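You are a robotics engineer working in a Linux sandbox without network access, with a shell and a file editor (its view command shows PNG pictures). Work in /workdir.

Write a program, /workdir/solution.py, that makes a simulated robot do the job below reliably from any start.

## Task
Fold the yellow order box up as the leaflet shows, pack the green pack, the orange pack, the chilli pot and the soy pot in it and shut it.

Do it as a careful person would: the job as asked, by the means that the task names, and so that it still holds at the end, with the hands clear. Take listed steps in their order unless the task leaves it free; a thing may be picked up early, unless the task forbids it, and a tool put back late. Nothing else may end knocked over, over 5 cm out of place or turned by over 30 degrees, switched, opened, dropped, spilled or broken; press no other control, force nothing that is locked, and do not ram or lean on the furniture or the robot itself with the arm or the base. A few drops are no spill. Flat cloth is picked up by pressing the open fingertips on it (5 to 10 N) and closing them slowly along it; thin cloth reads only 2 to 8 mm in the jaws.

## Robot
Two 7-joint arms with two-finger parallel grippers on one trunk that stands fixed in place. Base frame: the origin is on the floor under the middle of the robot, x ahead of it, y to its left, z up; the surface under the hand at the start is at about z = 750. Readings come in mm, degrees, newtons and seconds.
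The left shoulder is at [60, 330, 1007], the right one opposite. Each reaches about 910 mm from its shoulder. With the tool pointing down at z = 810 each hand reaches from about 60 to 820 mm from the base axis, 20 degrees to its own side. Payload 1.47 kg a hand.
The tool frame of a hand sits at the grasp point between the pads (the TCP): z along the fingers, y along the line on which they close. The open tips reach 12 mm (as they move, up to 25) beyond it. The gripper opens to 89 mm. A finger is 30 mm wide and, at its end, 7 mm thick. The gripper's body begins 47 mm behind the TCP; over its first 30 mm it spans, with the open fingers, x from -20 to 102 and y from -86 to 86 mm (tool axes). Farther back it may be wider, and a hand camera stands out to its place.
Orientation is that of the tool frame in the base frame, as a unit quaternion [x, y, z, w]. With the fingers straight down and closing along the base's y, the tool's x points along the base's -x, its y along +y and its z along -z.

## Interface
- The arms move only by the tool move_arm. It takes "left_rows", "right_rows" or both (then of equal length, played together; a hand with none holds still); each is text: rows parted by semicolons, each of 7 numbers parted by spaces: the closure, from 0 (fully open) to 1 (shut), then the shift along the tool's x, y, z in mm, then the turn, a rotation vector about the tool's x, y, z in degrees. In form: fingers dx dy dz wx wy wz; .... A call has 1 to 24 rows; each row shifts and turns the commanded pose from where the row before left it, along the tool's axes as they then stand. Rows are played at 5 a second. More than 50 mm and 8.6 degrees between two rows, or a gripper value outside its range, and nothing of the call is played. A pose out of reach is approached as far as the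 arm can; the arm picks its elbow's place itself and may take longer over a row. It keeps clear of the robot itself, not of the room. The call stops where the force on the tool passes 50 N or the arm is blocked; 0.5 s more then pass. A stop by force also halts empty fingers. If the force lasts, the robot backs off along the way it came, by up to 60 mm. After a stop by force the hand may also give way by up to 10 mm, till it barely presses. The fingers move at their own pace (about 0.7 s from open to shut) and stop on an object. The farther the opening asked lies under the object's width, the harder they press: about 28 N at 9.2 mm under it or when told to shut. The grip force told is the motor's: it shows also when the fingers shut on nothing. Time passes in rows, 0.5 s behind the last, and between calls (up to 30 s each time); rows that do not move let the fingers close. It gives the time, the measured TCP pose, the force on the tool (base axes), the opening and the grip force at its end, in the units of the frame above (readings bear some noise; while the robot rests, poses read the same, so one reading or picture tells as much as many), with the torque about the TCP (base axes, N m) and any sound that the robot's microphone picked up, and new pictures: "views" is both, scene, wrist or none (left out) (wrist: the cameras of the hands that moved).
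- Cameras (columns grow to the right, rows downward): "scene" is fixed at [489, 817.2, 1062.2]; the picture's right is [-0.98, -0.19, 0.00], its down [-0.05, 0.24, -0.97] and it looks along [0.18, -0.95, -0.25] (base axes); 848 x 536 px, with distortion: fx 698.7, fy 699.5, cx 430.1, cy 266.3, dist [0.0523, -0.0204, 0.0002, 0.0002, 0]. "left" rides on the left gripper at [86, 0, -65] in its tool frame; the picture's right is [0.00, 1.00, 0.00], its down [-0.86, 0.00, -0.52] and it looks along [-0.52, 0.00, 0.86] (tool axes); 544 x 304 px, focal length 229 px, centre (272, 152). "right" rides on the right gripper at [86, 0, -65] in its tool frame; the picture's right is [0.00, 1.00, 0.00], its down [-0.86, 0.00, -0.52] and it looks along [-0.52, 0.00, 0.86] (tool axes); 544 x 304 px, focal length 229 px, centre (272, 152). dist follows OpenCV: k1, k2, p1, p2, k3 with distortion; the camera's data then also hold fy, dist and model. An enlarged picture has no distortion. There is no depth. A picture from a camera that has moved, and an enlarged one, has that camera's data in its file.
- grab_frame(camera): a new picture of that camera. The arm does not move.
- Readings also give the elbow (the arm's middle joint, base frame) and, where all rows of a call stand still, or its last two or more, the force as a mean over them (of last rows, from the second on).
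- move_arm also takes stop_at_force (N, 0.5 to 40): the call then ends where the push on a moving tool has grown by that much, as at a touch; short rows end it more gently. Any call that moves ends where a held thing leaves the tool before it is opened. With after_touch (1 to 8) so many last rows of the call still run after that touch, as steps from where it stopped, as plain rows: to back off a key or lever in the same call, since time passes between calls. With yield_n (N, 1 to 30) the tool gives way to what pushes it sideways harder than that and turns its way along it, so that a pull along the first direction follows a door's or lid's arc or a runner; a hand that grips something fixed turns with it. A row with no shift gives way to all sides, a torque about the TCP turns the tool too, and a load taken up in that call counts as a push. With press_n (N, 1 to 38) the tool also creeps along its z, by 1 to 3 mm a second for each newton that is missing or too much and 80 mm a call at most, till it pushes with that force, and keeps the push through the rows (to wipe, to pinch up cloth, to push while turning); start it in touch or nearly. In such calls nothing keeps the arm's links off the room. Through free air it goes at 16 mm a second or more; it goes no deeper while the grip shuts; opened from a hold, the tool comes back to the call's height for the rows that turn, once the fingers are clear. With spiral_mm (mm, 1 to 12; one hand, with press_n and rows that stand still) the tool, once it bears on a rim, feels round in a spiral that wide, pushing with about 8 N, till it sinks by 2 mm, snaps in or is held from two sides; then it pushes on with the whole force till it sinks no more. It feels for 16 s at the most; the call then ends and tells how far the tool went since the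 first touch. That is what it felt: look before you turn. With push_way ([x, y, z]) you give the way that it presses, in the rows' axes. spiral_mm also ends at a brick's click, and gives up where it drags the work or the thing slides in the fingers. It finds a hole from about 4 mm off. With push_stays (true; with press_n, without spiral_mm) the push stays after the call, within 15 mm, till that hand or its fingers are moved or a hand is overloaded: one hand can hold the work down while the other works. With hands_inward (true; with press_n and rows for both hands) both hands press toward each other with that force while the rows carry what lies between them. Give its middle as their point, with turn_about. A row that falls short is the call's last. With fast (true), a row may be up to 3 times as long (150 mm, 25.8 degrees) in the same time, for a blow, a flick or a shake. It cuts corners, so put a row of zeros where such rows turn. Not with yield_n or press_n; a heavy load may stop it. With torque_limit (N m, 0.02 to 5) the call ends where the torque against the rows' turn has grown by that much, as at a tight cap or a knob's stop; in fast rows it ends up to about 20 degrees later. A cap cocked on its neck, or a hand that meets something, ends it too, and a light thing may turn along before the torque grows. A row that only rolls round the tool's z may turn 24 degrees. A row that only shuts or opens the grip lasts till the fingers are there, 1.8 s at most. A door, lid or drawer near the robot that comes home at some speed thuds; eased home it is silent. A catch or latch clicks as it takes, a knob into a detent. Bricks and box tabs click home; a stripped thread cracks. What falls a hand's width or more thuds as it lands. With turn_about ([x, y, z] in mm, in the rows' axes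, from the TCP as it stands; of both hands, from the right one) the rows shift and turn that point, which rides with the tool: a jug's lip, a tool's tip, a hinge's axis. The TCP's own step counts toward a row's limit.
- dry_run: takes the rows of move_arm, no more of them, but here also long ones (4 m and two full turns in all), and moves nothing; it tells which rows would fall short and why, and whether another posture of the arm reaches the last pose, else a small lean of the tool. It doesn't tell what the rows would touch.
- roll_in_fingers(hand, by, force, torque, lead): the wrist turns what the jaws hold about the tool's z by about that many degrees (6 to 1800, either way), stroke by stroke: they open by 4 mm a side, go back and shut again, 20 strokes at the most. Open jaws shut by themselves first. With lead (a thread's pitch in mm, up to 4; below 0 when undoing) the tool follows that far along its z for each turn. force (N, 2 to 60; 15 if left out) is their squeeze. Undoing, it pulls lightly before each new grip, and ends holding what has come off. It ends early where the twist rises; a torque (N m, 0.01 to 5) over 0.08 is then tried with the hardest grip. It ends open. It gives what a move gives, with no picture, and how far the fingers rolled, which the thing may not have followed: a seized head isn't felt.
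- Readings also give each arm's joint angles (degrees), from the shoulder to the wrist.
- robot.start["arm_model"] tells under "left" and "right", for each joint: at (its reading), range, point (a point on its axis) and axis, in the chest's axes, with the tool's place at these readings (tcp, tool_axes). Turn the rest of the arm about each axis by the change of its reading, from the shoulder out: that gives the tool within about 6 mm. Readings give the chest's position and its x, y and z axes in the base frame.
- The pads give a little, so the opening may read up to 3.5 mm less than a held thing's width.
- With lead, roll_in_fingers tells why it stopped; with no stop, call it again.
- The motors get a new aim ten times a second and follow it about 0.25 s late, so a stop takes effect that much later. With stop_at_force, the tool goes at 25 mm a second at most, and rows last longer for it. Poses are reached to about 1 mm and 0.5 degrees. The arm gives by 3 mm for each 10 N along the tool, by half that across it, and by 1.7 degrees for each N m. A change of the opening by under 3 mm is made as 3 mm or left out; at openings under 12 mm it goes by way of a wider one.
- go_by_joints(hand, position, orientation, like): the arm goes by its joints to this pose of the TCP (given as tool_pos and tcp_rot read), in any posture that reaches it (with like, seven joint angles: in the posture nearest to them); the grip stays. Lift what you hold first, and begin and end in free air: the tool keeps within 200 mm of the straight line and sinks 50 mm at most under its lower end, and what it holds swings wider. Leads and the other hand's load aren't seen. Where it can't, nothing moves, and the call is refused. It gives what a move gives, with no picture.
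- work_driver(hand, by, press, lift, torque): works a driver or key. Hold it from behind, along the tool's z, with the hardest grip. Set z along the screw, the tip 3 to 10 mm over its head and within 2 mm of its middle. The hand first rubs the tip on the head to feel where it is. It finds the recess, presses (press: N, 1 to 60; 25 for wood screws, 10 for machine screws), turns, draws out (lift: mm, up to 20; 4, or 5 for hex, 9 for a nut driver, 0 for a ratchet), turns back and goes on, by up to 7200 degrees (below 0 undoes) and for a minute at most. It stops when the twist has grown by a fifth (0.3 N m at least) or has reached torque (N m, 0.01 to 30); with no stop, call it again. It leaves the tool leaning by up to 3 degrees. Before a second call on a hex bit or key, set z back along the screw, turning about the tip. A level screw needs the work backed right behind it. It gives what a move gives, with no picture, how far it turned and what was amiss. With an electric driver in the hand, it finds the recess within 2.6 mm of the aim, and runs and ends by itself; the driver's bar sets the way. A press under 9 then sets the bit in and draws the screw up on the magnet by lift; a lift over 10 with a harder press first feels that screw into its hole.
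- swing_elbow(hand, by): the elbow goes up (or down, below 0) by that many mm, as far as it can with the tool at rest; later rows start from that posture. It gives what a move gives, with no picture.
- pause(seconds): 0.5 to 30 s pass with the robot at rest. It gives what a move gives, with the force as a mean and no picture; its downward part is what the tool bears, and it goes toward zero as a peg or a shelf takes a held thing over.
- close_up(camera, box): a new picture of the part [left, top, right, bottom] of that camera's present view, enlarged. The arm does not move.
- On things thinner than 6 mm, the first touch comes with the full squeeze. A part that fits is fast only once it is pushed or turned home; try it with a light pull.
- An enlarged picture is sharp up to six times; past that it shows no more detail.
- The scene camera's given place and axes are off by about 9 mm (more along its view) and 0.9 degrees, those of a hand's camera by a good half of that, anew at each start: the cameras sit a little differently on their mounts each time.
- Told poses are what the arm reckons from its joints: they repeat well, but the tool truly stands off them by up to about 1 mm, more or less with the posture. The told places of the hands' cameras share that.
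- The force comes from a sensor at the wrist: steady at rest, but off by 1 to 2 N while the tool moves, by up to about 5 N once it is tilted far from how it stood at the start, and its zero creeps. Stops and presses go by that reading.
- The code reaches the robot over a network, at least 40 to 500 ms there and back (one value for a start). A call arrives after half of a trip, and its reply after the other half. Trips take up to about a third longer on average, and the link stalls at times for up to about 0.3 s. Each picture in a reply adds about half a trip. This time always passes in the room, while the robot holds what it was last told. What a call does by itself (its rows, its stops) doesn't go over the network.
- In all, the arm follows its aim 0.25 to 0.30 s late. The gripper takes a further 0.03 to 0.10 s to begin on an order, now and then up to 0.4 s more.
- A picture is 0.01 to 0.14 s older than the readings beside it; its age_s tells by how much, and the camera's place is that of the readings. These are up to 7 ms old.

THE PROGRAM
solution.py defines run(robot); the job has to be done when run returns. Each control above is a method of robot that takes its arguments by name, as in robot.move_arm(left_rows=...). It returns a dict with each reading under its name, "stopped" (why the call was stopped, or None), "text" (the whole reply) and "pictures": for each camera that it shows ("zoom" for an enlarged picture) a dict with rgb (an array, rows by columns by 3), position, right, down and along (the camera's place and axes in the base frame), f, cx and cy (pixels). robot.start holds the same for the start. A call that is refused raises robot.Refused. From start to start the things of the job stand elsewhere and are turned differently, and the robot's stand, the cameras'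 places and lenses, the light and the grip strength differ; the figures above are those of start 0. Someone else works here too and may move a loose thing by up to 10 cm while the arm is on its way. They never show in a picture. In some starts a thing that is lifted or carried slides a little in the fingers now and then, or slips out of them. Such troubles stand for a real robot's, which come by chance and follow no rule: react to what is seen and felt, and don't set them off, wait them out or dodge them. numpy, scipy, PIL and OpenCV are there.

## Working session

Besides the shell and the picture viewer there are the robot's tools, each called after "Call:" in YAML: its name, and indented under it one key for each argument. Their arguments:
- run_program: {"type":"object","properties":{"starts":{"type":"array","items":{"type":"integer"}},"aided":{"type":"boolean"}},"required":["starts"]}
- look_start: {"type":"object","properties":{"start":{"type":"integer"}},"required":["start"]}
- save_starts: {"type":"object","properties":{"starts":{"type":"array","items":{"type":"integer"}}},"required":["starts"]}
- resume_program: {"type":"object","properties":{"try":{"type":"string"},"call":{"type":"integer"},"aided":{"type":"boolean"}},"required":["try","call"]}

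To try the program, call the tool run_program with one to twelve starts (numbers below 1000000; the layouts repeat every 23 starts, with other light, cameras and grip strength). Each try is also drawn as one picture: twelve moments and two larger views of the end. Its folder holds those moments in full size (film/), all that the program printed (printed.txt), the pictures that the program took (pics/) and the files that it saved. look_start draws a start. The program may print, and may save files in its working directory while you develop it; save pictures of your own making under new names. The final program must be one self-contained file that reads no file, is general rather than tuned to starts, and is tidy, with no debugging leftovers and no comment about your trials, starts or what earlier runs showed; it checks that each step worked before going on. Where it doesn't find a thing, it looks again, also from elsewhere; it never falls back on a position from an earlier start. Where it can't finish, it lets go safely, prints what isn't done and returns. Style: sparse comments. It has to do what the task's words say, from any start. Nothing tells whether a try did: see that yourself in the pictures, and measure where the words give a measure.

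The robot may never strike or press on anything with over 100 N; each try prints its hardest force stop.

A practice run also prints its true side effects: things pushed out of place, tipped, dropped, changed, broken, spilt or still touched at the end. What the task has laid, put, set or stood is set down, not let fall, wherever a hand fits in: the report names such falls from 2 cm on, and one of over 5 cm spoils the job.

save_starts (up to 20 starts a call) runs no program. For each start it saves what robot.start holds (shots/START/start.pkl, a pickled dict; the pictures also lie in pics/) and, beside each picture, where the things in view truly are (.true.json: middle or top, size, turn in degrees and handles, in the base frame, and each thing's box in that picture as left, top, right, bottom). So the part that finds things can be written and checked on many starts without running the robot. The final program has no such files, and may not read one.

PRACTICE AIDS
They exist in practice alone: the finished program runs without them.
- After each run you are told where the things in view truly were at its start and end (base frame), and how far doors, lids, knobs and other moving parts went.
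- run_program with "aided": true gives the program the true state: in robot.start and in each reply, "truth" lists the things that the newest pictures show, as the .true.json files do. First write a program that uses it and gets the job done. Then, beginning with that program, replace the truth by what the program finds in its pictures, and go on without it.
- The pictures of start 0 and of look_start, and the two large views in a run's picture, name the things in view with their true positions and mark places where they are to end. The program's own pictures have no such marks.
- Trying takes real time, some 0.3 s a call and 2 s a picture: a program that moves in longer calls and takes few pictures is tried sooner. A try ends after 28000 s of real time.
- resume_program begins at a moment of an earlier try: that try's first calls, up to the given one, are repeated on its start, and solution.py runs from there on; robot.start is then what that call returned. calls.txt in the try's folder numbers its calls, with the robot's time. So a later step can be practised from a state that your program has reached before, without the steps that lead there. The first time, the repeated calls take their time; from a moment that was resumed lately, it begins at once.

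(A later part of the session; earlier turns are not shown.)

Call:
run_program:
  starts: [7,8,21,9,10,11,12,13,14,15]
  aided: true

```text
start 7: the program ran to its end; ended at 1097 s after 434 calls; force stops 0; side effects: none; picture: runs/038_start7/film.png
truly, at the start (base frame, mm): yellow order box middle [404.0, 35.0, 751.0], turned -91.0 degrees; green pack middle [376.0, 365.0, 764.0], turned -74.0 degrees; yellow order box inside top [408.0, 35.0, 752.0], turned -91.0 degrees; orange pack middle [400.0, -248.0, 764.0], turned -84.0 degrees; chilli pot middle [490.0, 389.0, 764.0], turned -97.0 degrees; soy pot middle [499.0, -221.0, 764.0], turned -116.0 degrees; yellow order box right inner wall middle [401.0, -153.0, 751.0], turned to 0.0 degrees (shut 90.0, open 0.0); yellow order box right wall top middle [401.0, -123.0, 751.0], turned to 0.0 degrees (shut 90.0, open 0.0); yellow order box right outer wall middle [402.0, -92.0, 751.0], turned to -0.0 degrees (shut 90.0, open 0.0); yellow order box right back ear middle [487.0, -88.0, 751.0], turned to 0.0 degrees (shut 90.0, open 0.0); yellow order box right front ear middle [316.0, -85.0, 751.0], turned to -0.0 degrees (shut 90.0, open 0.0); yellow order box right lid wing middle [577.0, -79.0, 751.0], turned to 0.0 degrees (shut 90.0, open 0.0); yellow order box back wall middle [491.0, 33.0, 751.0], turned to -0.0 degrees (shut 90.0, open 0.0); yellow order box left inner wall middle [407.0, 223.0, 751.0], turned to 0.0 degrees (shut 90.0, open 0.0); yellow order box left wall top middle [406.0, 193.0, 751.0], turned to 0.0 degrees (shut 90.0, open 0.0); yellow order box left outer wall middle [406.0, 162.0, 751.0], turned to -0.0 degrees (shut 90.0, open 0.0)
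truly, at the end (base frame, mm): yellow order box right wall top middle [485.0, -38.0, 808.0], turned to 89.1 degrees (shut 90.0, open 0.0); yellow order box left wall top middle [486.0, 155.0, 808.0], turned to 89.1 degrees (shut 90.0, open 0.0); yellow order box right outer wall middle [485.0, -40.0, 780.0], turned to 89.6 degrees (shut 90.0, open 0.0); yellow order box right lid wing middle [484.0, -29.0, 785.0], turned to 96.2 degrees (shut 90.0, open 0.0); yellow order box left outer wall middle [486.0, 157.0, 780.0], turned to 89.5 degrees (shut 90.0, open 0.0); yellow order box right inner wall middle [485.0, -35.0, 780.0], turned to 90.8 degrees (shut 90.0, open 0.0); yellow order box left lid wing middle [485.0, 143.0, 785.0], turned to 103.2 degrees (shut 90.0, open 0.0); yellow order box left inner wall middle [486.0, 152.0, 780.0], turned to 90.1 degrees (shut 90.0, open 0.0); yellow order box lid middle [486.0, 58.0, 806.0], turned to 91.0 degrees (shut 90.0, open 0.0); yellow order box back wall middle [544.0, 58.0, 780.0], turned to 91.0 degrees (shut 90.0, open 0.0); yellow order box front wall middle [427.0, 59.0, 779.0], turned to 89.3 degrees (shut 90.0, open 0.0); box leaflet middle [858.0, 101.0, 883.0], turned -105.0 degrees
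truly, parts that move: yellow order box right inner wall turns from 90 (shut) to 0 (open) degrees: 0 at the start, -0.1 to 92.4 on the way, 90.8 at the end; yellow order box right wall top turns from 90 (shut) to 0 (open) degrees: 0 at the start, -0.3 to 98.9 on the way, 89.1 at the end; yellow order box right outer wall turns from 90 (shut) to 0 (open) degrees: -0 at the start, -0.1 to 90.4 on the way, 89.6 at the end; yellow order box right back ear turns from 90 (shut) to 0 (open) degrees: 0 at the start, -56.4 to 147.9 on the way, 89.5 at the end; yellow order box right front ear turns from 90 (shut) to 0 (open) degrees: -0 at the start, -0 to 158.2 on the way, 89.5 at the end; yellow order box right lid wing turns from 90 (shut) to 0 (open) degrees: 0 at the start, 0 to 172 on the way, 96.2 at the end; yellow order box back wall turns from 90 (shut) to 0 (open) degrees: -0 at the start, -0 to 161.6 on the way, 91 at the end; yellow order box left inner wall turns from 90 (shut) to 0 (open) degrees: 0 at the start, 0 to 91.3 on the way, 90.1 at the end
The box is folded, packed and shut.

start 8: the program ran to its end; ended at 1053 s after 439 calls; force stops 0; side effects: none; picture: runs/038_start8/film.png
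truly, at the start (base frame, mm): yellow order box middle [388.0, 69.0, 751.0], turned -88.0 degrees; green pack middle [367.0, 392.0, 764.0], turned -78.0 degrees; yellow order box inside top [392.0, 69.0, 752.0], turned -88.0 degrees; orange pack middle [420.0, -227.0, 764.0], turned -80.0 degrees; chilli pot middle [528.0, 388.0, 764.0], turned -76.0 degrees; soy pot middle [509.0, -259.0, 764.0], turned -109.0 degrees; yellow order box right wall top middle [394.0, -89.0, 751.0], turned to 0.0 degrees (shut 90.0, open 0.0); yellow order box right inner wall middle [396.0, -119.0, 751.0], turned to 0.0 degrees (shut 90.0, open 0.0); yellow order box right outer wall middle [393.0, -58.0, 751.0], turned to -0.0 degrees (shut 90.0, open 0.0); yellow order box left inner wall middle [380.0, 257.0, 751.0], turned to 0.0 degrees (shut 90.0, open 0.0); yellow order box right front ear middle [307.0, -56.0, 751.0], turned to -0.0 degrees (shut 90.0, open 0.0); yellow order box left wall top middle [381.0, 226.0, 751.0], turned to 0.0 degrees (shut 90.0, open 0.0); yellow order box right back ear middle [478.0, -49.0, 751.0], turned to 0.0 degrees (shut 90.0, open 0.0); yellow order box left outer wall middle [382.0, 196.0, 751.0], turned to -0.0 degrees (shut 90.0, open 0.0); yellow order box left back ear middle [468.0, 194.0, 751.0], turned to 0.0 degrees (shut 90.0, open 0.0); yellow order box left front ear middle [297.0, 187.0, 751.0], turned to -0.0 degrees (shut 90.0, open 0.0)
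truly, at the end (base frame, mm): yellow order box right wall top middle [485.0, -34.0, 808.0], turned to 95.0 degrees (shut 90.0, open 0.0); yellow order box left wall top middle [483.0, 159.0, 808.0], turned to 95.6 degrees (shut 90.0, open 0.0); yellow order box right outer wall middle [485.0, -36.0, 780.0], turned to 89.6 degrees (shut 90.0, open 0.0); yellow order box right lid wing middle [483.0, -26.0, 785.0], turned to 95.3 degrees (shut 90.0, open 0.0); yellow order box left outer wall middle [483.0, 161.0, 780.0], turned to 89.6 degrees (shut 90.0, open 0.0); yellow order box left lid wing middle [482.0, 147.0, 785.0], turned to 103.2 degrees (shut 90.0, open 0.0); yellow order box right inner wall middle [485.0, -31.0, 780.0], turned to 84.3 degrees (shut 90.0, open 0.0); yellow order box left inner wall middle [483.0, 156.0, 780.0], turned to 83.6 degrees (shut 90.0, open 0.0); yellow order box lid middle [484.0, 62.0, 806.0], turned to 90.8 degrees (shut 90.0, open 0.0); yellow order box back wall middle [542.0, 63.0, 780.0], turned to 91.3 degrees (shut 90.0, open 0.0); yellow order box front wall middle [425.0, 62.0, 779.0], turned to 89.2 degrees (shut 90.0, open 0.0); yellow order box tuck flap middle [427.0, 62.0, 778.0], turned to 88.8 degrees (shut 90.0, open 0.0); box leaflet middle [858.0, 82.0, 883.0], turned -86.0 degrees
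truly, parts that move: yellow order box right wall top turns from 90 (shut) to 0 (open) degrees: 0 at the start, -0.3 to 100.6 on the way, 95 at the end; yellow order box right inner wall turns from 90 (shut) to 0 (open) degrees: 0 at the start, 0 to 103.8 on the way, 84.3 at the end; yellow order box right outer wall turns from 90 (shut) to 0 (open) degrees: -0 at the start, -0.1 to 90.4 on the way, 89.6 at the end; yellow order box left inner wall turns from 90 (shut) to 0 (open) degrees: 0 at the start, 0 to 102.5 on the way, 83.6 at the end; yellow order box right front ear turns from 90 (shut) to 0 (open) degrees: -0 at the start, -0 to 158.1 on the way, 89.5 at the end; yellow order box left wall top turns from 90 (shut) to 0 (open) degrees: 0 at the start, 0 to 103.3 on the way, 95.6 at the end; yellow order box right back ear turns from 90 (shut) to 0 (open) degrees: 0 at the start, -68.1 to 149.7 on the way, 89.5 at the end; yellow order box left outer wall turns from 90 (shut) to 0 (open) degrees: -0 at the start, -0 to 90.4 on the way, 89.6 at the end
The box is folded, packed and shut.

start 21: the program ran to its end; ended at 1037 s after 425 calls; force stops 0; side effects: none; picture: runs/038_start21/film.png
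truly, at the start (base frame, mm): yellow order box middle [439.0, 115.0, 751.0], turned -92.0 degrees; green pack middle [419.0, 393.0, 764.0], turned -101.0 degrees; yellow order box inside top [443.0, 115.0, 752.0], turned -92.0 degrees; orange pack middle [437.0, -202.0, 764.0], turned -70.0 degrees; chilli pot middle [557.0, 396.0, 764.0], turned -79.0 degrees; soy pot middle [549.0, -250.0, 764.0], turned -69.0 degrees; yellow order box right inner wall middle [432.0, -73.0, 751.0], turned to 0.0 degrees (shut 90.0, open 0.0); yellow order box right wall top middle [433.0, -43.0, 751.0], turned to 0.0 degrees (shut 90.0, open 0.0); yellow order box right outer wall middle [434.0, -12.0, 751.0], turned to -0.0 degrees (shut 90.0, open 0.0); yellow order box right back ear middle [520.0, -9.0, 751.0], turned to 0.0 degrees (shut 90.0, open 0.0); yellow order box right front ear middle [349.0, -4.0, 751.0], turned to -0.0 degrees (shut 90.0, open 0.0); yellow order box right lid wing middle [610.0, -2.0, 751.0], turned to 0.0 degrees (shut 90.0, open 0.0); yellow order box back wall middle [526.0, 112.0, 751.0], turned to -0.0 degrees (shut 90.0, open 0.0); yellow order box front wall middle [352.0, 118.0, 751.0], turned to 0.0 degrees (shut 90.0, open 0.0); yellow order box lid middle [611.0, 110.0, 751.0], turned to -0.0 degrees (shut 90.0, open 0.0); yellow order box tuck flap middle [694.0, 107.0, 751.0], turned to -0.0 degrees (shut 90.0, open 0.0)
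truly, at the end (base frame, mm): yellow order box right wall top middle [472.0, -31.0, 808.0], turned to 87.4 degrees (shut 90.0, open 0.0); yellow order box left wall top middle [469.0, 162.0, 808.0], turned to 95.8 degrees (shut 90.0, open 0.0); yellow order box right outer wall middle [472.0, -33.0, 780.0], turned to 89.5 degrees (shut 90.0, open 0.0); yellow order box right lid wing middle [471.0, -22.0, 785.0], turned to 96.1 degrees (shut 90.0, open 0.0); yellow order box left outer wall middle [469.0, 164.0, 780.0], turned to 89.6 degrees (shut 90.0, open 0.0); yellow order box right inner wall middle [472.0, -28.0, 780.0], turned to 91.9 degrees (shut 90.0, open 0.0); yellow order box left lid wing middle [468.0, 151.0, 785.0], turned to 103.2 degrees (shut 90.0, open 0.0); yellow order box left inner wall middle [469.0, 159.0, 780.0], turned to 83.4 degrees (shut 90.0, open 0.0); yellow order box lid middle [471.0, 66.0, 806.0], turned to 91.0 degrees (shut 90.0, open 0.0); yellow order box back wall middle [529.0, 67.0, 780.0], turned to 91.1 degrees (shut 90.0, open 0.0); yellow order box front wall middle [412.0, 65.0, 779.0], turned to 89.3 degrees (shut 90.0, open 0.0); yellow order box tuck flap middle [414.0, 65.0, 778.0], turned to 88.6 degrees (shut 90.0, open 0.0); steamer tier middle [525.0, 295.0, 564.0], turned -62.0 degrees; box leaflet middle [871.0, 87.0, 883.0], turned -83.0 degrees
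truly, parts that move: yellow order box right inner wall turns from 90 (shut) to 0 (open) degrees: 0 at the start, -0.1 to 102.1 on the way, 91.9 at the end; yellow order box right wall top turns from 90 (shut) to 0 (open) degrees: 0 at the start, -0.3 to 88.7 on the way, 87.4 at the end; yellow order box right outer wall turns from 90 (shut) to 0 (open) degrees: -0 at the start, -0.1 to 90.4 on the way, 89.5 at the end; yellow order box right back ear turns from 90 (shut) to 0 (open) degrees: 0 at the start, -51.2 to 151.1 on the way, 89.5 at the end; yellow order box right front ear turns from 90 (shut) to 0 (open) degrees: -0 at the start, -0.1 to 159.2 on the way, 89.5 at the end; yellow order box right lid wing turns from 90 (shut) to 0 (open) degrees: 0 at the start, 0 to 172 on the way, 96.1 at the end; yellow order box back wall turns from 90 (shut) to 0 (open) degrees: -0 at the start, -0 to 160.3 on the way, 91.1 at the end; yellow order box front wall turns from 90 (shut) to 0 (open) degrees: 0 at the start, 0 to 136 on the way, 89.3 at the end
The box is folded, packed and shut.

start 9: the program ran to its end; ended at 1191 s after 447 calls; force stops 0; side effects: none; picture: runs/038_start9/film.png
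truly, at the start (base frame, mm): yellow order box middle [375.0, -196.0, 751.0], turned -118.0 degrees; green pack middle [404.0, 162.0, 764.0], turned -102.0 degrees; yellow order box inside top [379.0, -198.0, 752.0], turned -118.0 degrees; orange pack middle [409.0, -417.0, 764.0], turned -61.0 degrees; chilli pot middle [517.0, 186.0, 764.0], turned -85.0 degrees; soy pot middle [545.0, -458.0, 764.0], turned -103.0 degrees; yellow order box left inner wall middle [464.0, -30.0, 751.0], turned to 0.0 degrees (shut 90.0, open 0.0); yellow order box left wall top middle [449.0, -57.0, 751.0], turned to 0.0 degrees (shut 90.0, open 0.0); yellow order box left outer wall middle [435.0, -84.0, 751.0], turned to -0.0 degrees (shut 90.0, open 0.0); yellow order box left front ear middle [357.0, -48.0, 751.0], turned to -0.0 degrees (shut 90.0, open 0.0); yellow order box left back ear middle [508.0, -129.0, 751.0], turned to 0.0 degrees (shut 90.0, open 0.0); yellow order box right lid wing middle [477.0, -376.0, 751.0], turned to 0.0 degrees (shut 90.0, open 0.0); yellow order box right back ear middle [393.0, -343.0, 751.0], turned to 0.0 degrees (shut 90.0, open 0.0); yellow order box left lid wing middle [582.0, -180.0, 751.0], turned to 0.0 degrees (shut 90.0, open 0.0); yellow order box front wall middle [299.0, -155.0, 751.0], turned to 0.0 degrees (shut 90.0, open 0.0); yellow order box right inner wall middle [287.0, -362.0, 751.0], turned to 0.0 degrees (shut 90.0, open 0.0)
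truly, at the end (base frame, mm): yellow order box left wall top middle [468.0, 69.0, 808.0], turned to 88.7 degrees (shut 90.0, open 0.0); yellow order box right wall top middle [455.0, -123.0, 808.0], turned to 90.4 degrees (shut 90.0, open 0.0); yellow order box left outer wall middle [468.0, 72.0, 780.0], turned to 89.5 degrees (shut 90.0, open 0.0); yellow order box right outer wall middle [455.0, -125.0, 780.0], turned to 89.6 degrees (shut 90.0, open 0.0); yellow order box right lid wing middle [455.0, -114.0, 785.0], turned to 96.2 degrees (shut 90.0, open 0.0); yellow order box left lid wing middle [466.0, 58.0, 785.0], turned to 103.2 degrees (shut 90.0, open 0.0); yellow order box left inner wall middle [468.0, 67.0, 780.0], turned to 90.6 degrees (shut 90.0, open 0.0); yellow order box right inner wall middle [456.0, -120.0, 780.0], turned to 89.7 degrees (shut 90.0, open 0.0); yellow order box lid middle [462.0, -27.0, 806.0], turned to 91.1 degrees (shut 90.0, open 0.0); yellow order box back wall middle [519.0, -30.0, 780.0], turned to 91.0 degrees (shut 90.0, open 0.0); yellow order box front wall middle [403.0, -23.0, 779.0], turned to 89.3 degrees (shut 90.0, open 0.0); box leaflet middle [810.0, -126.0, 883.0], turned -91.0 degrees
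truly, parts that move: yellow order box left inner wall turns from 90 (shut) to 0 (open) degrees: 0 at the start, 0 to 91.8 on the way, 90.6 at the end; yellow order box left wall top turns from 90 (shut) to 0 (open) degrees: 0 at the start, 0 to 103.1 on the way, 88.7 at the end; yellow order box left outer wall turns from 90 (shut) to 0 (open) degrees: -0 at the start, -0 to 90.4 on the way, 89.5 at the end; yellow order box left front ear turns from 90 (shut) to 0 (open) degrees: -0 at the start, -0 to 159.9 on the way, 89.5 at the end; yellow order box left back ear turns from 90 (shut) to 0 (open) degrees: 0 at the start, -69.7 to 146.8 on the way, 89.5 at the end; yellow order box right lid wing turns from 90 (shut) to 0 (open) degrees: 0 at the start, 0 to 172 on the way, 96.2 at the end; yellow order box right back ear turns from 90 (shut) to 0 (open) degrees: 0 at the start, -69.7 to 151.3 on the way, 89.5 at the end; yellow order box left lid wing turns from 90 (shut) to 0 (open) degrees: 0 at the start, 0 to 172 on the way, 103.2 at the end
Interrupted: the right hand was stopped: out of reach, approached as far as the arm can: row 10 (row 10: the arm would meet the robot's body; short by 3.0 mm and 0.0 degrees)
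The box is folded, packed and shut.

start 10: the program ran to its end; ended at 1041 s after 408 calls; force stops 0; side effects: none; picture: runs/038_start10/film.png
truly, at the start (base frame, mm): yellow order box middle [545.0, -35.0, 751.0], turned -52.0 degrees; green pack middle [527.0, 304.0, 764.0], turned -87.0 degrees; yellow order box inside top [548.0, -33.0, 752.0], turned -52.0 degrees; orange pack middle [540.0, -308.0, 764.0], turned -81.0 degrees; chilli pot middle [665.0, 292.0, 764.0], turned -94.0 degrees; soy pot middle [690.0, -356.0, 764.0], turned -83.0 degrees; yellow order box left lid wing middle [615.0, 160.0, 751.0], turned to 0.0 degrees (shut 90.0, open 0.0); yellow order box left back ear middle [538.0, 113.0, 751.0], turned to 0.0 degrees (shut 90.0, open 0.0); yellow order box right front ear middle [552.0, -184.0, 751.0], turned to -0.0 degrees (shut 90.0, open 0.0); yellow order box left inner wall middle [430.0, 113.0, 751.0], turned to 0.0 degrees (shut 90.0, open 0.0); yellow order box front wall middle [477.0, -88.0, 751.0], turned to 0.0 degrees (shut 90.0, open 0.0); yellow order box left wall top middle [448.0, 89.0, 751.0], turned to 0.0 degrees (shut 90.0, open 0.0); yellow order box lid middle [682.0, 71.0, 751.0], turned to 0.0 degrees (shut 90.0, open 0.0); yellow order box tuck flap middle [747.0, 121.0, 751.0], turned to -0.0 degrees (shut 90.0, open 0.0); yellow order box left outer wall middle [467.0, 65.0, 751.0], turned to -0.0 degrees (shut 90.0, open 0.0); yellow order box back wall middle [614.0, 18.0, 751.0], turned to -0.0 degrees (shut 90.0, open 0.0)
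truly, at the end (base frame, mm): yellow order box left wall top middle [491.0, 82.0, 808.0], turned to 88.7 degrees (shut 90.0, open 0.0); yellow order box right wall top middle [481.0, -110.0, 808.0], turned to 92.9 degrees (shut 90.0, open 0.0); yellow order box left outer wall middle [491.0, 84.0, 780.0], turned to 89.5 degrees (shut 90.0, open 0.0); yellow order box right outer wall middle [481.0, -112.0, 780.0], turned to 89.5 degrees (shut 90.0, open 0.0); yellow order box left lid wing middle [490.0, 71.0, 785.0], turned to 103.2 degrees (shut 90.0, open 0.0); yellow order box right lid wing middle [481.0, -102.0, 785.0], turned to 96.2 degrees (shut 90.0, open 0.0); yellow order box left inner wall middle [491.0, 79.0, 780.0], turned to 90.6 degrees (shut 90.0, open 0.0); yellow order box right inner wall middle [481.0, -107.0, 780.0], turned to 86.4 degrees (shut 90.0, open 0.0); yellow order box lid middle [486.0, -14.0, 806.0], turned to 91.1 degrees (shut 90.0, open 0.0); yellow order box back wall middle [544.0, -17.0, 780.0], turned to 91.0 degrees (shut 90.0, open 0.0); yellow order box front wall middle [427.0, -11.0, 779.0], turned to 89.3 degrees (shut 90.0, open 0.0)
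truly, parts that move: yellow order box left lid wing turns from 90 (shut) to 0 (open) degrees: 0 at the start, 0 to 172 on the way, 103.2 at the end; yellow order box left back ear turns from 90 (shut) to 0 (open) degrees: 0 at the start, -63.5 to 150.8 on the way, 89.5 at the end; yellow order box right front ear turns from 90 (shut) to 0 (open) degrees: -0 at the start, -0 to 160.8 on the way, 89.5 at the end; yellow order box left inner wall turns from 90 (shut) to 0 (open) degrees: 0 at the start, 0 to 91.7 on the way, 90.6 at the end; yellow order box front wall turns from 90 (shut) to 0 (open) degrees: 0 at the start, 0 to 134.5 on the way, 89.3 at the end; yellow order box left wall top turns from 90 (shut) to 0 (open) degrees: 0 at the start, 0 to 103.3 on the way, 88.7 at the end; yellow order box lid turns from 90 (shut) to 0 (open) degrees: 0 at the start, -3.3 to 91.1 on the way, 91.1 at the end; yellow order box tuck flap turns from 90 (shut) to 0 (open) degrees: -0 at the start, -1.3 to 138.6 on the way, 88.5 at the end
The box is folded, packed and shut.

start 11: the program ran to its end; ended at 1064 s after 448 calls; force stops 0; side effects: none; picture: runs/038_start11/film.png
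truly, at the start (base frame, mm): yellow order box middle [463.0, -54.0, 751.0], turned -98.0 degrees; green pack middle [458.0, 266.0, 764.0], turned -79.0 degrees; yellow order box inside top [467.0, -55.0, 752.0], turned -98.0 degrees; orange pack middle [462.0, -354.0, 764.0], turned -81.0 degrees; chilli pot middle [578.0, 300.0, 764.0], turned -102.0 degrees; soy pot middle [580.0, -314.0, 764.0], turned -89.0 degrees; yellow order box left inner wall middle [489.0, 132.0, 751.0], turned to 0.0 degrees (shut 90.0, open 0.0); yellow order box left wall top middle [485.0, 102.0, 751.0], turned to 0.0 degrees (shut 90.0, open 0.0); yellow order box left outer wall middle [481.0, 71.0, 751.0], turned to -0.0 degrees (shut 90.0, open 0.0); yellow order box left front ear middle [395.0, 78.0, 751.0], turned to -0.0 degrees (shut 90.0, open 0.0); yellow order box left back ear middle [565.0, 54.0, 751.0], turned to 0.0 degrees (shut 90.0, open 0.0); yellow order box right inner wall middle [437.0, -241.0, 751.0], turned to 0.0 degrees (shut 90.0, open 0.0); yellow order box right wall top middle [441.0, -211.0, 751.0], turned to 0.0 degrees (shut 90.0, open 0.0); yellow order box right outer wall middle [446.0, -180.0, 751.0], turned to -0.0 degrees (shut 90.0, open 0.0); yellow order box right front ear middle [362.0, -163.0, 751.0], turned to -0.0 degrees (shut 90.0, open 0.0); yellow order box front wall middle [377.0, -42.0, 751.0], turned to 0.0 degrees (shut 90.0, open 0.0)
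truly, at the end (base frame, mm): yellow order box left wall top middle [471.0, 77.0, 808.0], turned to 92.5 degrees (shut 90.0, open 0.0); yellow order box right wall top middle [465.0, -116.0, 808.0], turned to 86.0 degrees (shut 90.0, open 0.0); yellow order box left outer wall middle [471.0, 79.0, 780.0], turned to 89.6 degrees (shut 90.0, open 0.0); yellow order box right outer wall middle [465.0, -118.0, 780.0], turned to 89.5 degrees (shut 90.0, open 0.0); yellow order box left lid wing middle [469.0, 66.0, 785.0], turned to 103.2 degrees (shut 90.0, open 0.0); yellow order box right lid wing middle [464.0, -107.0, 785.0], turned to 95.4 degrees (shut 90.0, open 0.0); yellow order box left inner wall middle [470.0, 74.0, 780.0], turned to 87.6 degrees (shut 90.0, open 0.0); yellow order box right inner wall middle [465.0, -113.0, 780.0], turned to 93.3 degrees (shut 90.0, open 0.0); yellow order box lid middle [468.0, -20.0, 806.0], turned to 91.0 degrees (shut 90.0, open 0.0); yellow order box back wall middle [526.0, -21.0, 780.0], turned to 91.1 degrees (shut 90.0, open 0.0); yellow order box front wall middle [409.0, -18.0, 779.0], turned to 89.3 degrees (shut 90.0, open 0.0)
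truly, parts that move: yellow order box left inner wall turns from 90 (shut) to 0 (open) degrees: 0 at the start, 0 to 101.9 on the way, 87.6 at the end; yellow order box left wall top turns from 90 (shut) to 0 (open) degrees: 0 at the start, 0 to 103.5 on the way, 92.5 at the end; yellow order box left outer wall turns from 90 (shut) to 0 (open) degrees: -0 at the start, -0 to 90.4 on the way, 89.6 at the end; yellow order box left front ear turns from 90 (shut) to 0 (open) degrees: -0 at the start, -0.1 to 160.3 on the way, 89.5 at the end; yellow order box left back ear turns from 90 (shut) to 0 (open) degrees: 0 at the start, -60.7 to 150 on the way, 89.5 at the end; yellow order box right inner wall turns from 90 (shut) to 0 (open) degrees: 0 at the start, -0.1 to 107 on the way, 93.3 at the end; yellow order box right wall top turns from 90 (shut) to 0 (open) degrees: 0 at the start, -0.3 to 88.1 on the way, 86 at the end; yellow order box right outer wall turns from 90 (shut) to 0 (open) degrees: -0 at the start, -0 to 90.4 on the way, 89.5 at the end
The box is folded, packed and shut.

start 12: the program ran to its end; ended at 717 s after 292 calls; force stops 0; side effects: none; picture: runs/038_start12/film.png
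truly, at the start (base frame, mm): yellow order box middle [563.0, -90.0, 751.0], turned -109.0 degrees; green pack middle [574.0, 252.0, 764.0], turned -99.0 degrees; yellow order box inside top [567.0, -92.0, 752.0], turned -109.0 degrees; orange pack middle [604.0, -354.0, 764.0], turned -105.0 degrees; chilli pot middle [716.0, 268.0, 764.0], turned -53.0 degrees; soy pot middle [704.0, -352.0, 764.0], turned -103.0 degrees; yellow order box left front ear middle [522.0, 53.0, 751.0], turned to -0.0 degrees (shut 90.0, open 0.0); yellow order box left wall top middle [615.0, 59.0, 751.0], turned to 0.0 degrees (shut 90.0, open 0.0); yellow order box front wall middle [481.0, -62.0, 751.0], turned to 0.0 degrees (shut 90.0, open 0.0); yellow order box left outer wall middle [605.0, 30.0, 751.0], turned to -0.0 degrees (shut 90.0, open 0.0); yellow order box left inner wall middle [625.0, 87.0, 751.0], turned to 0.0 degrees (shut 90.0, open 0.0); yellow order box right front ear middle [443.0, -177.0, 751.0], turned to -0.0 degrees (shut 90.0, open 0.0); yellow order box right outer wall middle [522.0, -210.0, 751.0], turned to -0.0 degrees (shut 90.0, open 0.0); yellow order box right wall top middle [512.0, -239.0, 751.0], turned to 0.0 degrees (shut 90.0, open 0.0); yellow order box right inner wall middle [502.0, -268.0, 751.0], turned to 0.0 degrees (shut 90.0, open 0.0); yellow order box left back ear middle [684.0, -3.0, 751.0], turned to 0.0 degrees (shut 90.0, open 0.0)
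truly, at the end (base frame, mm): yellow order box middle [530.0, -18.0, 751.0], turned -92.0 degrees; green pack middle [576.0, 338.0, 764.0], turned -98.0 degrees; yellow order box inside top [534.0, -18.0, 752.0], turned -92.0 degrees; orange pack middle [605.0, -381.0, 764.0], turned -105.0 degrees; chilli pot middle [717.0, 294.0, 764.0], turned -52.0 degrees; soy pot middle [704.0, -352.0, 764.0], turned -103.0 degrees; yellow order box right lid wing middle [586.0, -131.0, 867.0], turned to 0.1 degrees (shut 90.0, open 0.0); yellow order box left lid wing middle [595.0, 91.0, 867.0], turned to 0.0 degrees (shut 90.0, open 0.0); yellow order box tuck flap middle [591.0, -20.0, 948.0], turned to 0.5 degrees (shut 90.0, open 0.0); yellow order box right wall top middle [527.0, -114.0, 808.0], turned to 87.5 degrees (shut 90.0, open 0.0); yellow order box left wall top middle [534.0, 79.0, 808.0], turned to 94.4 degrees (shut 90.0, open 0.0); yellow order box lid middle [591.0, -20.0, 865.0], turned to 0.5 degrees (shut 90.0, open 0.0); yellow order box right outer wall middle [527.0, -116.0, 780.0], turned to 89.5 degrees (shut 90.0, open 0.0); yellow order box right back ear middle [560.0, -115.0, 778.0], turned to 89.5 degrees (shut 90.0, open 0.0); yellow order box right inner wall middle [527.0, -111.0, 780.0], turned to 91.8 degrees (shut 90.0, open 0.0); yellow order box left outer wall middle [534.0, 81.0, 780.0], turned to 89.5 degrees (shut 90.0, open 0.0)
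truly, parts that move: yellow order box left front ear turns from 90 (shut) to 0 (open) degrees: -0 at the start, -0 to 159.5 on the way, 89.5 at the end; yellow order box left wall top turns from 90 (shut) to 0 (open) degrees: 0 at the start, 0 to 103.2 on the way, 94.4 at the end; yellow order box front wall turns from 90 (shut) to 0 (open) degrees: 0 at the start, 0 to 134.3 on the way, 89 at the end; yellow order box left outer wall turns from 90 (shut) to 0 (open) degrees: -0 at the start, -0 to 90.4 on the way, 89.5 at the end; yellow order box left inner wall turns from 90 (shut) to 0 (open) degrees: 0 at the start, 0 to 102.6 on the way, 85.2 at the end; yellow order box right front ear turns from 90 (shut) to 0 (open) degrees: -0 at the start, -0 to 159.9 on the way, 89.5 at the end; yellow order box right outer wall turns from 90 (shut) to 0 (open) degrees: -0 at the start, -0.3 to 90.4 on the way, 89.5 at the end; yellow order box right wall top turns from 90 (shut) to 0 (open) degrees: 0 at the start, -0.2 to 88.8 on the way, 87.5 at the end
Stopped: the left hand was stopped: out of reach, approached as far as the arm can: row 10 (row 10: joint 6, 7 at its end (1 is at the shoulder); short by 4.0 mm and 7.0 degrees). Not done: rolling the side walls in; packing; folding the lid's flaps; shutting the lid; .

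start 13: the program ran to its end; ended at 1021 s after 419 calls; force stops 0; side effects: none; picture: runs/038_start13/film.png
truly, at the start (base frame, mm): yellow order box middle [567.0, 32.0, 751.0], turned -98.0 degrees; green pack middle [517.0, 317.0, 764.0], turned -77.0 degrees; yellow order box inside top [571.0, 32.0, 752.0], turned -98.0 degrees; orange pack middle [537.0, -335.0, 764.0], turned -116.0 degrees; chilli pot middle [674.0, 298.0, 764.0], turned -80.0 degrees; soy pot middle [646.0, -359.0, 764.0], turned -61.0 degrees; yellow order box left inner wall middle [595.0, 219.0, 751.0], turned to 0.0 degrees (shut 90.0, open 0.0); yellow order box left wall top middle [590.0, 189.0, 751.0], turned to 0.0 degrees (shut 90.0, open 0.0); yellow order box left outer wall middle [586.0, 158.0, 751.0], turned to -0.0 degrees (shut 90.0, open 0.0); yellow order box left back ear middle [670.0, 140.0, 751.0], turned to 0.0 degrees (shut 90.0, open 0.0); yellow order box left front ear middle [501.0, 165.0, 751.0], turned to -0.0 degrees (shut 90.0, open 0.0); yellow order box right front ear middle [465.0, -75.0, 751.0], turned to -0.0 degrees (shut 90.0, open 0.0); yellow order box right inner wall middle [539.0, -154.0, 751.0], turned to 0.0 degrees (shut 90.0, open 0.0); yellow order box right wall top middle [544.0, -124.0, 751.0], turned to 0.0 degrees (shut 90.0, open 0.0); yellow order box right outer wall middle [548.0, -93.0, 751.0], turned to -0.0 degrees (shut 90.0, open 0.0); yellow order box left lid wing middle [757.0, 117.0, 751.0], turned to 0.0 degrees (shut 90.0, open 0.0)
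truly, at the end (base frame, mm): yellow order box right wall top middle [481.0, -114.0, 808.0], turned to 87.1 degrees (shut 90.0, open 0.0); yellow order box left wall top middle [492.0, 78.0, 808.0], turned to 96.1 degrees (shut 90.0, open 0.0); yellow order box right outer wall middle [481.0, -116.0, 780.0], turned to 89.5 degrees (shut 90.0, open 0.0); yellow order box right lid wing middle [481.0, -105.0, 785.0], turned to 95.7 degrees (shut 90.0, open 0.0); yellow order box left outer wall middle [492.0, 81.0, 780.0], turned to 89.6 degrees (shut 90.0, open 0.0); yellow order box right inner wall middle [481.0, -111.0, 780.0], turned to 92.1 degrees (shut 90.0, open 0.0); yellow order box left lid wing middle [490.0, 67.0, 785.0], turned to 103.2 degrees (shut 90.0, open 0.0); yellow order box left inner wall middle [491.0, 75.0, 779.0], turned to 83.1 degrees (shut 90.0, open 0.0); yellow order box lid middle [487.0, -18.0, 806.0], turned to 91.0 degrees (shut 90.0, open 0.0); yellow order box back wall middle [544.0, -21.0, 780.0], turned to 91.0 degrees (shut 90.0, open 0.0); yellow order box front wall middle [428.0, -15.0, 779.0], turned to 89.3 degrees (shut 90.0, open 0.0)
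truly, parts that move: yellow order box left inner wall turns from 90 (shut) to 0 (open) degrees: 0 at the start, 0 to 101.9 on the way, 83.1 at the end; yellow order box left wall top turns from 90 (shut) to 0 (open) degrees: 0 at the start, 0 to 103.3 on the way, 96.1 at the end; yellow order box left outer wall turns from 90 (shut) to 0 (open) degrees: -0 at the start, -0 to 90.4 on the way, 89.6 at the end; yellow order box left back ear turns from 90 (shut) to 0 (open) degrees: 0 at the start, -66.6 to 151.3 on the way, 89.5 at the end; yellow order box left front ear turns from 90 (shut) to 0 (open) degrees: -0 at the start, -0 to 158.6 on the way, 89.5 at the end; yellow order box right front ear turns from 90 (shut) to 0 (open) degrees: -0 at the start, -0 to 158.8 on the way, 89.5 at the end; yellow order box right inner wall turns from 90 (shut) to 0 (open) degrees: 0 at the start, -0.1 to 97.5 on the way, 92.1 at the end; yellow order box right wall top turns from 90 (shut) to 0 (open) degrees: 0 at the start, -0.2 to 88.4 on the way, 87.1 at the end
The box is folded, packed and shut.

start 14: the program ran to its end; ended at 373 s after 131 calls; force stops 0; side effects: none; picture: runs/038_start14/film.png
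truly, at the start (base frame, mm): yellow order box middle [558.0, 54.0, 751.0], turned -106.0 degrees; green pack middle [603.0, 325.0, 764.0], turned -109.0 degrees; yellow order box inside top [562.0, 53.0, 752.0], turned -106.0 degrees; orange pack middle [571.0, -281.0, 764.0], turned -127.0 degrees; chilli pot middle [705.0, 361.0, 764.0], turned -100.0 degrees; soy pot middle [708.0, -264.0, 764.0], turned -94.0 degrees; yellow order box right inner wall middle [507.0, -127.0, 751.0], turned to 0.0 degrees (shut 90.0, open 0.0); yellow order box right wall top middle [516.0, -98.0, 751.0], turned to 0.0 degrees (shut 90.0, open 0.0); yellow order box right front ear middle [443.0, -41.0, 751.0], turned to -0.0 degrees (shut 90.0, open 0.0); yellow order box right outer wall middle [524.0, -69.0, 751.0], turned to -0.0 degrees (shut 90.0, open 0.0); yellow order box right back ear middle [608.0, -86.0, 751.0], turned to 0.0 degrees (shut 90.0, open 0.0); yellow order box front wall middle [474.0, 77.0, 751.0], turned to 0.0 degrees (shut 90.0, open 0.0); yellow order box left front ear middle [508.0, 194.0, 751.0], turned to -0.0 degrees (shut 90.0, open 0.0); yellow order box back wall middle [642.0, 30.0, 751.0], turned to -0.0 degrees (shut 90.0, open 0.0); yellow order box right lid wing middle [697.0, -100.0, 751.0], turned to 0.0 degrees (shut 90.0, open 0.0); yellow order box left outer wall middle [592.0, 176.0, 751.0], turned to -0.0 degrees (shut 90.0, open 0.0)
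truly, at the end (base frame, mm): yellow order box middle [541.0, 38.0, 775.0], turned -91.0 degrees; green pack middle [606.0, 401.0, 764.0], turned -107.0 degrees; yellow order box inside top [545.0, 38.0, 775.0], turned -91.0 degrees; orange pack middle [571.0, -337.0, 764.0], turned -127.0 degrees; chilli pot middle [705.0, 361.0, 764.0], turned -100.0 degrees; soy pot middle [708.0, -264.0, 764.0], turned -94.0 degrees; yellow order box front wall middle [490.0, 39.0, 828.0], turned to 69.4 degrees (shut 90.0, open 0.0); yellow order box right front ear middle [487.0, -83.0, 827.0], turned to -0.0 degrees (shut 90.0, open 0.0); yellow order box right outer wall middle [538.0, -89.0, 775.0], turned to 0.3 degrees (shut 90.0, open 0.0); yellow order box right wall top middle [538.0, -120.0, 776.0], turned to 0.0 degrees (shut 90.0, open 0.0); yellow order box back wall middle [623.0, 36.0, 751.0], turned to 24.6 degrees (shut 90.0, open 0.0); yellow order box right back ear middle [619.0, -86.0, 751.0], turned to 0.1 degrees (shut 90.0, open 0.0); yellow order box right inner wall middle [537.0, -150.0, 776.0], turned to -0.0 degrees (shut 90.0, open 0.0); yellow order box left front ear middle [492.0, 160.0, 827.0], turned to -0.0 degrees (shut 90.0, open 0.0); yellow order box right lid wing middle [708.0, -77.0, 751.0], turned to 0.1 degrees (shut 90.0, open 0.0); yellow order box lid middle [709.0, 34.0, 751.0], turned to 0.1 degrees (shut 90.0, open 0.0)
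truly, parts that move: yellow order box right inner wall turns from 90 (shut) to 0 (open) degrees: 0 at the start, 0 to 0 on the way, -0 at the end; yellow order box right wall top turns from 90 (shut) to 0 (open) degrees: 0 at the start, 0 to 0 on the way, 0 at the end; yellow order box right front ear turns from 90 (shut) to 0 (open) degrees: -0 at the start, -0 to -0 on the way, -0 at the end; yellow order box right outer wall turns from 90 (shut) to 0 (open) degrees: -0 at the start, -0 to 0.5 on the way, 0.3 at the end; yellow order box right back ear turns from 90 (shut) to 0 (open) degrees: 0 at the start, 0 to 0.1 on the way, 0.1 at the end; yellow order box front wall turns from 90 (shut) to 0 (open) degrees: 0 at the start, 0 to 133.7 on the way, 69.4 at the end; yellow order box left front ear turns from 90 (shut) to 0 (open) degrees: -0 at the start, -0 to -0 on the way, -0 at the end; yellow order box back wall turns from 90 (shut) to 0 (open) degrees: -0 at the start, -0 to 62.3 on the way, 24.6 at the end
Stopped: the left hand was stopped: out of reach, approached as far as the arm can: row 22 (row 22: joint 6, 7 at its end (1 is at the shoulder); short by 3.0 mm and 6.0 degrees). Not done: raising the front and back walls; turning the ears in; rolling the side walls in; packing; folding the lid's flaps; shutting the lid; .

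start 15: the program ran to its end; ended at 629 s after 262 calls; force stops 0; side effects: none; picture: runs/038_start15/film.png
truly, at the start (base frame, mm): yellow order box middle [462.0, -15.0, 751.0], turned -93.0 degrees; green pack middle [469.0, 332.0, 764.0], turned -81.0 degrees; yellow order box inside top [466.0, -15.0, 752.0], turned -93.0 degrees; orange pack middle [470.0, -276.0, 764.0], turned -63.0 degrees; chilli pot middle [644.0, 312.0, 764.0], turned -120.0 degrees; soy pot middle [597.0, -294.0, 764.0], turned -87.0 degrees; yellow order box right back ear middle [540.0, -142.0, 751.0], turned to 0.0 degrees (shut 90.0, open 0.0); yellow order box right lid wing middle [630.0, -137.0, 751.0], turned to 0.0 degrees (shut 90.0, open 0.0); yellow order box left inner wall middle [473.0, 173.0, 751.0], turned to 0.0 degrees (shut 90.0, open 0.0); yellow order box right wall top middle [453.0, -172.0, 751.0], turned to 0.0 degrees (shut 90.0, open 0.0); yellow order box right inner wall middle [451.0, -203.0, 751.0], turned to 0.0 degrees (shut 90.0, open 0.0); yellow order box right outer wall middle [454.0, -142.0, 751.0], turned to -0.0 degrees (shut 90.0, open 0.0); yellow order box left back ear middle [555.0, 101.0, 751.0], turned to 0.0 degrees (shut 90.0, open 0.0); yellow order box left wall top middle [472.0, 143.0, 751.0], turned to 0.0 degrees (shut 90.0, open 0.0); yellow order box left outer wall middle [470.0, 112.0, 751.0], turned to -0.0 degrees (shut 90.0, open 0.0); yellow order box left lid wing middle [643.0, 86.0, 751.0], turned to 0.0 degrees (shut 90.0, open 0.0)
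truly, at the end (base frame, mm): yellow order box middle [478.0, 21.0, 751.0], turned -90.0 degrees; green pack middle [469.0, 378.0, 764.0], turned -80.0 degrees; yellow order box inside top [482.0, 21.0, 752.0], turned -90.0 degrees; orange pack middle [470.0, -353.0, 764.0], turned -63.0 degrees; chilli pot middle [644.0, 312.0, 764.0], turned -120.0 degrees; soy pot middle [598.0, -329.0, 764.0], turned -88.0 degrees; yellow order box right wall top middle [477.0, -75.0, 808.0], turned to 90.5 degrees (shut 90.0, open 0.0); yellow order box right lid wing middle [540.0, -91.0, 867.0], turned to 0.1 degrees (shut 90.0, open 0.0); yellow order box left front ear middle [445.0, 121.0, 778.0], turned to 81.2 degrees (shut 90.0, open 0.0); yellow order box right front ear middle [445.0, -75.0, 778.0], turned to 89.5 degrees (shut 90.0, open 0.0); yellow order box right inner wall middle [477.0, -72.0, 780.0], turned to 88.8 degrees (shut 90.0, open 0.0); yellow order box right outer wall middle [477.0, -78.0, 780.0], turned to 89.5 degrees (shut 90.0, open 0.0); yellow order box left lid wing middle [542.0, 132.0, 867.0], turned to 0.0 degrees (shut 90.0, open 0.0); yellow order box right back ear middle [511.0, -75.0, 779.0], turned to 89.5 degrees (shut 90.0, open 0.0); yellow order box front wall middle [419.0, 21.0, 779.0], turned to 90.1 degrees (shut 90.0, open 0.0); yellow order box left back ear middle [513.0, 123.0, 779.0], turned to 77.0 degrees (shut 90.0, open 0.0)
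truly, parts that move: yellow order box right back ear turns from 90 (shut) to 0 (open) degrees: 0 at the start, -56.6 to 148.4 on the way, 89.5 at the end; yellow order box right lid wing turns from 90 (shut) to 0 (open) degrees: 0 at the start, 0 to 0.1 on the way, 0.1 at the end; yellow order box left inner wall turns from 90 (shut) to 0 (open) degrees: 0 at the start, 0 to 0.2 on the way, 0.2 at the end; yellow order box right wall top turns from 90 (shut) to 0 (open) degrees: 0 at the start, -0.3 to 91.6 on the way, 90.5 at the end; yellow order box right inner wall turns from 90 (shut) to 0 (open) degrees: 0 at the start, -0.1 to 109 on the way, 88.8 at the end; yellow order box right outer wall turns from 90 (shut) to 0 (open) degrees: -0 at the start, -0 to 90.4 on the way, 89.5 at the end; yellow order box left back ear turns from 90 (shut) to 0 (open) degrees: 0 at the start, -56.5 to 150.3 on the way, 77 at the end; yellow order box left wall top turns from 90 (shut) to 0 (open) degrees: 0 at the start, 0 to 1.2 on the way, 1.2 at the end
Stopped: the right wall's tabs did not click home. Not done: rolling the side walls in; packing; folding the lid's flaps; shutting the lid; .
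```

```bash
cd /workdir
./S 038 6 | cut -c1-160; for s in 12 14 15; do echo; W=190 ./L 038_start$s | tail -9; done
```

```text
== 038_start10 408 DONE:   t 1040
   d d bent 163/['163'] ears[82,84,78,76] lat20 lat20
== 038_start11 448 DONE:   t 1063
   d d d bent 162/['163'] ears[82,82,76,76] lat20 lat21
   155 front pushed  J 64,-91,33,42 8,-4,29,40 Ry -328 z 1280 1278 t 374
== 038_start12 292 end: back=89   t 716
   d d d bent 162/['160'] ears[84,82,78,76] lat20 lat21
   137 lifted  J 113,-48,14,-12 17,-16,49,38 Ry -318 z 1160 1185 t 356
   NOTE 291 left hand out of reach, approached as far as the arm can: row 10 (row 10: joint 6, 7 at its end (1 is at the shoulder); short by 4.0 mm and 7
   FAILED Failed('the left hand was stopped: out of reach, approached as far as the arm can: row 10 (row 10: joint 6, 7 at its end (1 is at the shoulder)
   292 end  J -84,-126,-94,175 -7,0,69,87 Ry -334 z 1158 1277 t 716
== 038_start13 419 DONE:   t 1020
   d d d bent 164/['164'] ears[82,82,78,76] lat20 lat21
   14 felt [568.5  44.  751.6] [0  J 0,0,69,86 15,-13,51,24 Ry -432 z 1257 1178 t 37
== 038_start14 128 end: front=70   t 367
   d d
   104 lifted  J 87,-43,8,-19 9,-9,52,35 Ry -299 z 1182 1162 t 301
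   NOTE 127 left hand out of reach, approached as far as the arm can: row 22 (row 22: joint 6, 7 at its end (1 is at the shoulder); short by 3.0 mm and 6
   FAILED Failed('the left hand was stopped: out of reach, approached as far as the arm can: row 22 (row 22: joint 6, 7 at its end (1 is at the shoulder)
   128 end  J 96,-127,-94,175 8,-7,43,37 Ry -234 z 1178 1211 t 367
== 038_start15 258 end:    t 621
   d d bent 162/['162'] ears[82,82,78,76] lat04
   138 front pushed  J 74,-101,34,41 10,-7,34,41 Ry -322 z 1273 1256 t 357
   FAILED Failed("the right wall's tabs did not click home")
== 038_start21 425 DONE:   t 1036
   d d bent 162/['160'] ears[84,82,76,76] lat20 lat20
== 038_start7 434 DONE:   t 1095
   d d d bent 162/['162'] ears[84,82,78,76] lat20 lat20
== 038_start8 439 DONE:   t 1052
   d d bent 164/['165'] ears[82,82,78,76] lat21 lat21
== 038_start9 447 DONE:   t 1189
   d d d d bent 162/['165'] ears[84,0,78,80] ears[84,88,78,80] lat20 lat20
   31 CALIBRATED q 0.96 [[-1.5, -  J 2,0,68,102 1,0,68,81 Ry -415 z 1301 1286 t 80
   NOTE 219 right hand out of reach, approached as far as the arm can: row 10 (row 10: the arm would meet the robot's body; short by 3.0 mm and 0.0 degre
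   220 INTERRUPTED the right hand was stopped: out of reach, approached as far as the arm can: row 10 (row 10: the arm would meet the robot's body; short
   NOTE 224 right hand out of reach, approached as far as the arm can: row 1 (row 1: the arm would meet the robot's body; short by 4.0 mm and 0.0 degrees

271 under: Louter=2 | box [ 2  1 64] 0 tilt 1 lF[-4  1  0] rF[ 5 -1  0] | J 0,60,54,-48 6,-34,21,59 -299 z 1251 1277 t 671
274 up: Lfe=89 Ltop=5 Louter=87 Linner=5 | box [-1  1  1] 0 rF[ 2 -1  0] | J -9,-28,18,48 0,-52,12,76 -299 z 1254 1278 t 677
277 150: Ltop=103 Louter=90 Linner=54 Lbe=90 | box [-1  1  0] 0 lF[0 0 2] rF[ 2 -2  0] | J -12,-40,11,66 0,-52,12,76 -280 z 1268 1278 t 684
284 pressed 7: Ltop=74 Linner=103 | box [0 2 0] -1 lF[ 1 -3 20] | J -75,-62,-31,118 0,-52,12,76 -280 z 1133 1277 t 693
SOUND 285 click, click
287 latched 2 after 1: Ltop=94 Linner=85 | box [0 2 0] 0 rF[ 2 -2  1] | J -73,-110,-43,157 0,-52,12,75 -280 z 1134 1277 t 702
NOTE 291 left hand out of reach, approached as far as the arm can: row 10 (row 10: joint 6, 7 at its end (1 is at the shoulder); short by 4.0 mm and 7.0 degrees)
FAILED Failed('the left hand was stopped: out of reach, approached as far as the arm can: row 10 (row 10: joint 6, 7 at its end (1 is at the shoulder); short by 4.0 mm and 7.0 degrees)') 
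292 end: back=89 | box [0 1 0] 0 | J -84,-126,-94,175 -7,0,69,87 -334 z 1158 1277 t 716

89 dragged | box [ 0 -2  0] 0 rF[0 2 6] | J 7,0,70,84 12,-11,45,25 -292 z 1293 1199 t 263
94 SURVEY q 0.95 at [530.  36.] -90  | box [1 0 0] 0 | J 7,0,70,84 0,0,71,93 -299 z 1293 1200 t 272
## raising the front and back walls
104 lifted: front=4 back=62 | box [ 0 33 52] 0 tilt 62 rF[ 1 -4 15] | J 87,-43,8,-19 9,-9,52,35 -299 z 1182 1162 t 301
116 SURVEY q 0.91 at [532.  36.] -90 back 24/24: front=1 back=24 | box [ 0 -1  0] 0 | J 0,0,69,86 0,0,70,93 -299 z 1277 1162 t 331
125 front pushed: front=134 | box [-2  3  0] -1 lF[ 0 -1  2] rF[ 0  0 12] | J 119,-111,-1,56 8,-7,43,37 -299 z 1255 1211 t 359
NOTE 127 left hand out of reach, approached as far as the arm can: row 22 (row 22: joint 6, 7 at its end (1 is at the shoulder); short by 3.0 mm and 6.0 degrees)
FAILED Failed('the left hand was stopped: out of reach, approached as far as the arm can: row 22 (row 22: joint 6, 7 at its end (1 is at the shoulder); short by 3.0 mm and 6.0 degrees)') 
128 end: front=70 | box [-2  3  0] -1 rF[ 0  0 12] | J 96,-127,-94,175 8,-7,43,37 -234 z 1178 1211 t 367

## rolling the side walls in
233 gripped: back=92 | box [0 0 0] -0 rF[-1 -1  1] | J 4,141,29,-28 13,36,77,-17 -369 z 1293 1200 t 573
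237 under: back=87 front=44 | box [-2 -2 42] -0 tilt 16 | J 2,130,36,-16 17,63,46,-51 -369 z 1293 1208 t 580
240 up: Rinner=5 Rbe=89 Rtop=6 Router=87 Rfe=88 front=57 | box [0 1 0] -0 lF[1 0 2] | J 5,142,29,-29 25,-31,18,58 -349 z 1293 1276 t 586
244 150: Rinner=91 Rtop=69 Router=90 Rfe=90 front=90 | box [0 0 0] 1 lF[0 2 0] | J 4,74,35,47 22,-63,19,90 -306 z 1285 1281 t 595
250 pressed 9: Rtop=88 back=84 | box [0 0 0] 1 lF[2 2 0] rF[ 3 -6 19] | J 4,74,35,47 17,-109,27,135 -290 z 1285 1271 t 602
257 latched 0 after 4: Rinner=89 Rtop=90 back=87 | box [0 0 0] 1 | J 4,74,35,47 21,-62,18,89 -290 z 1285 1270 t 621
FAILED Failed("the right wall's tabs did not click home") 
258 end | box [0 0 0] 1 | J 4,74,35,47 21,-62,18,89 -290 z 1285 1283 t 621
```

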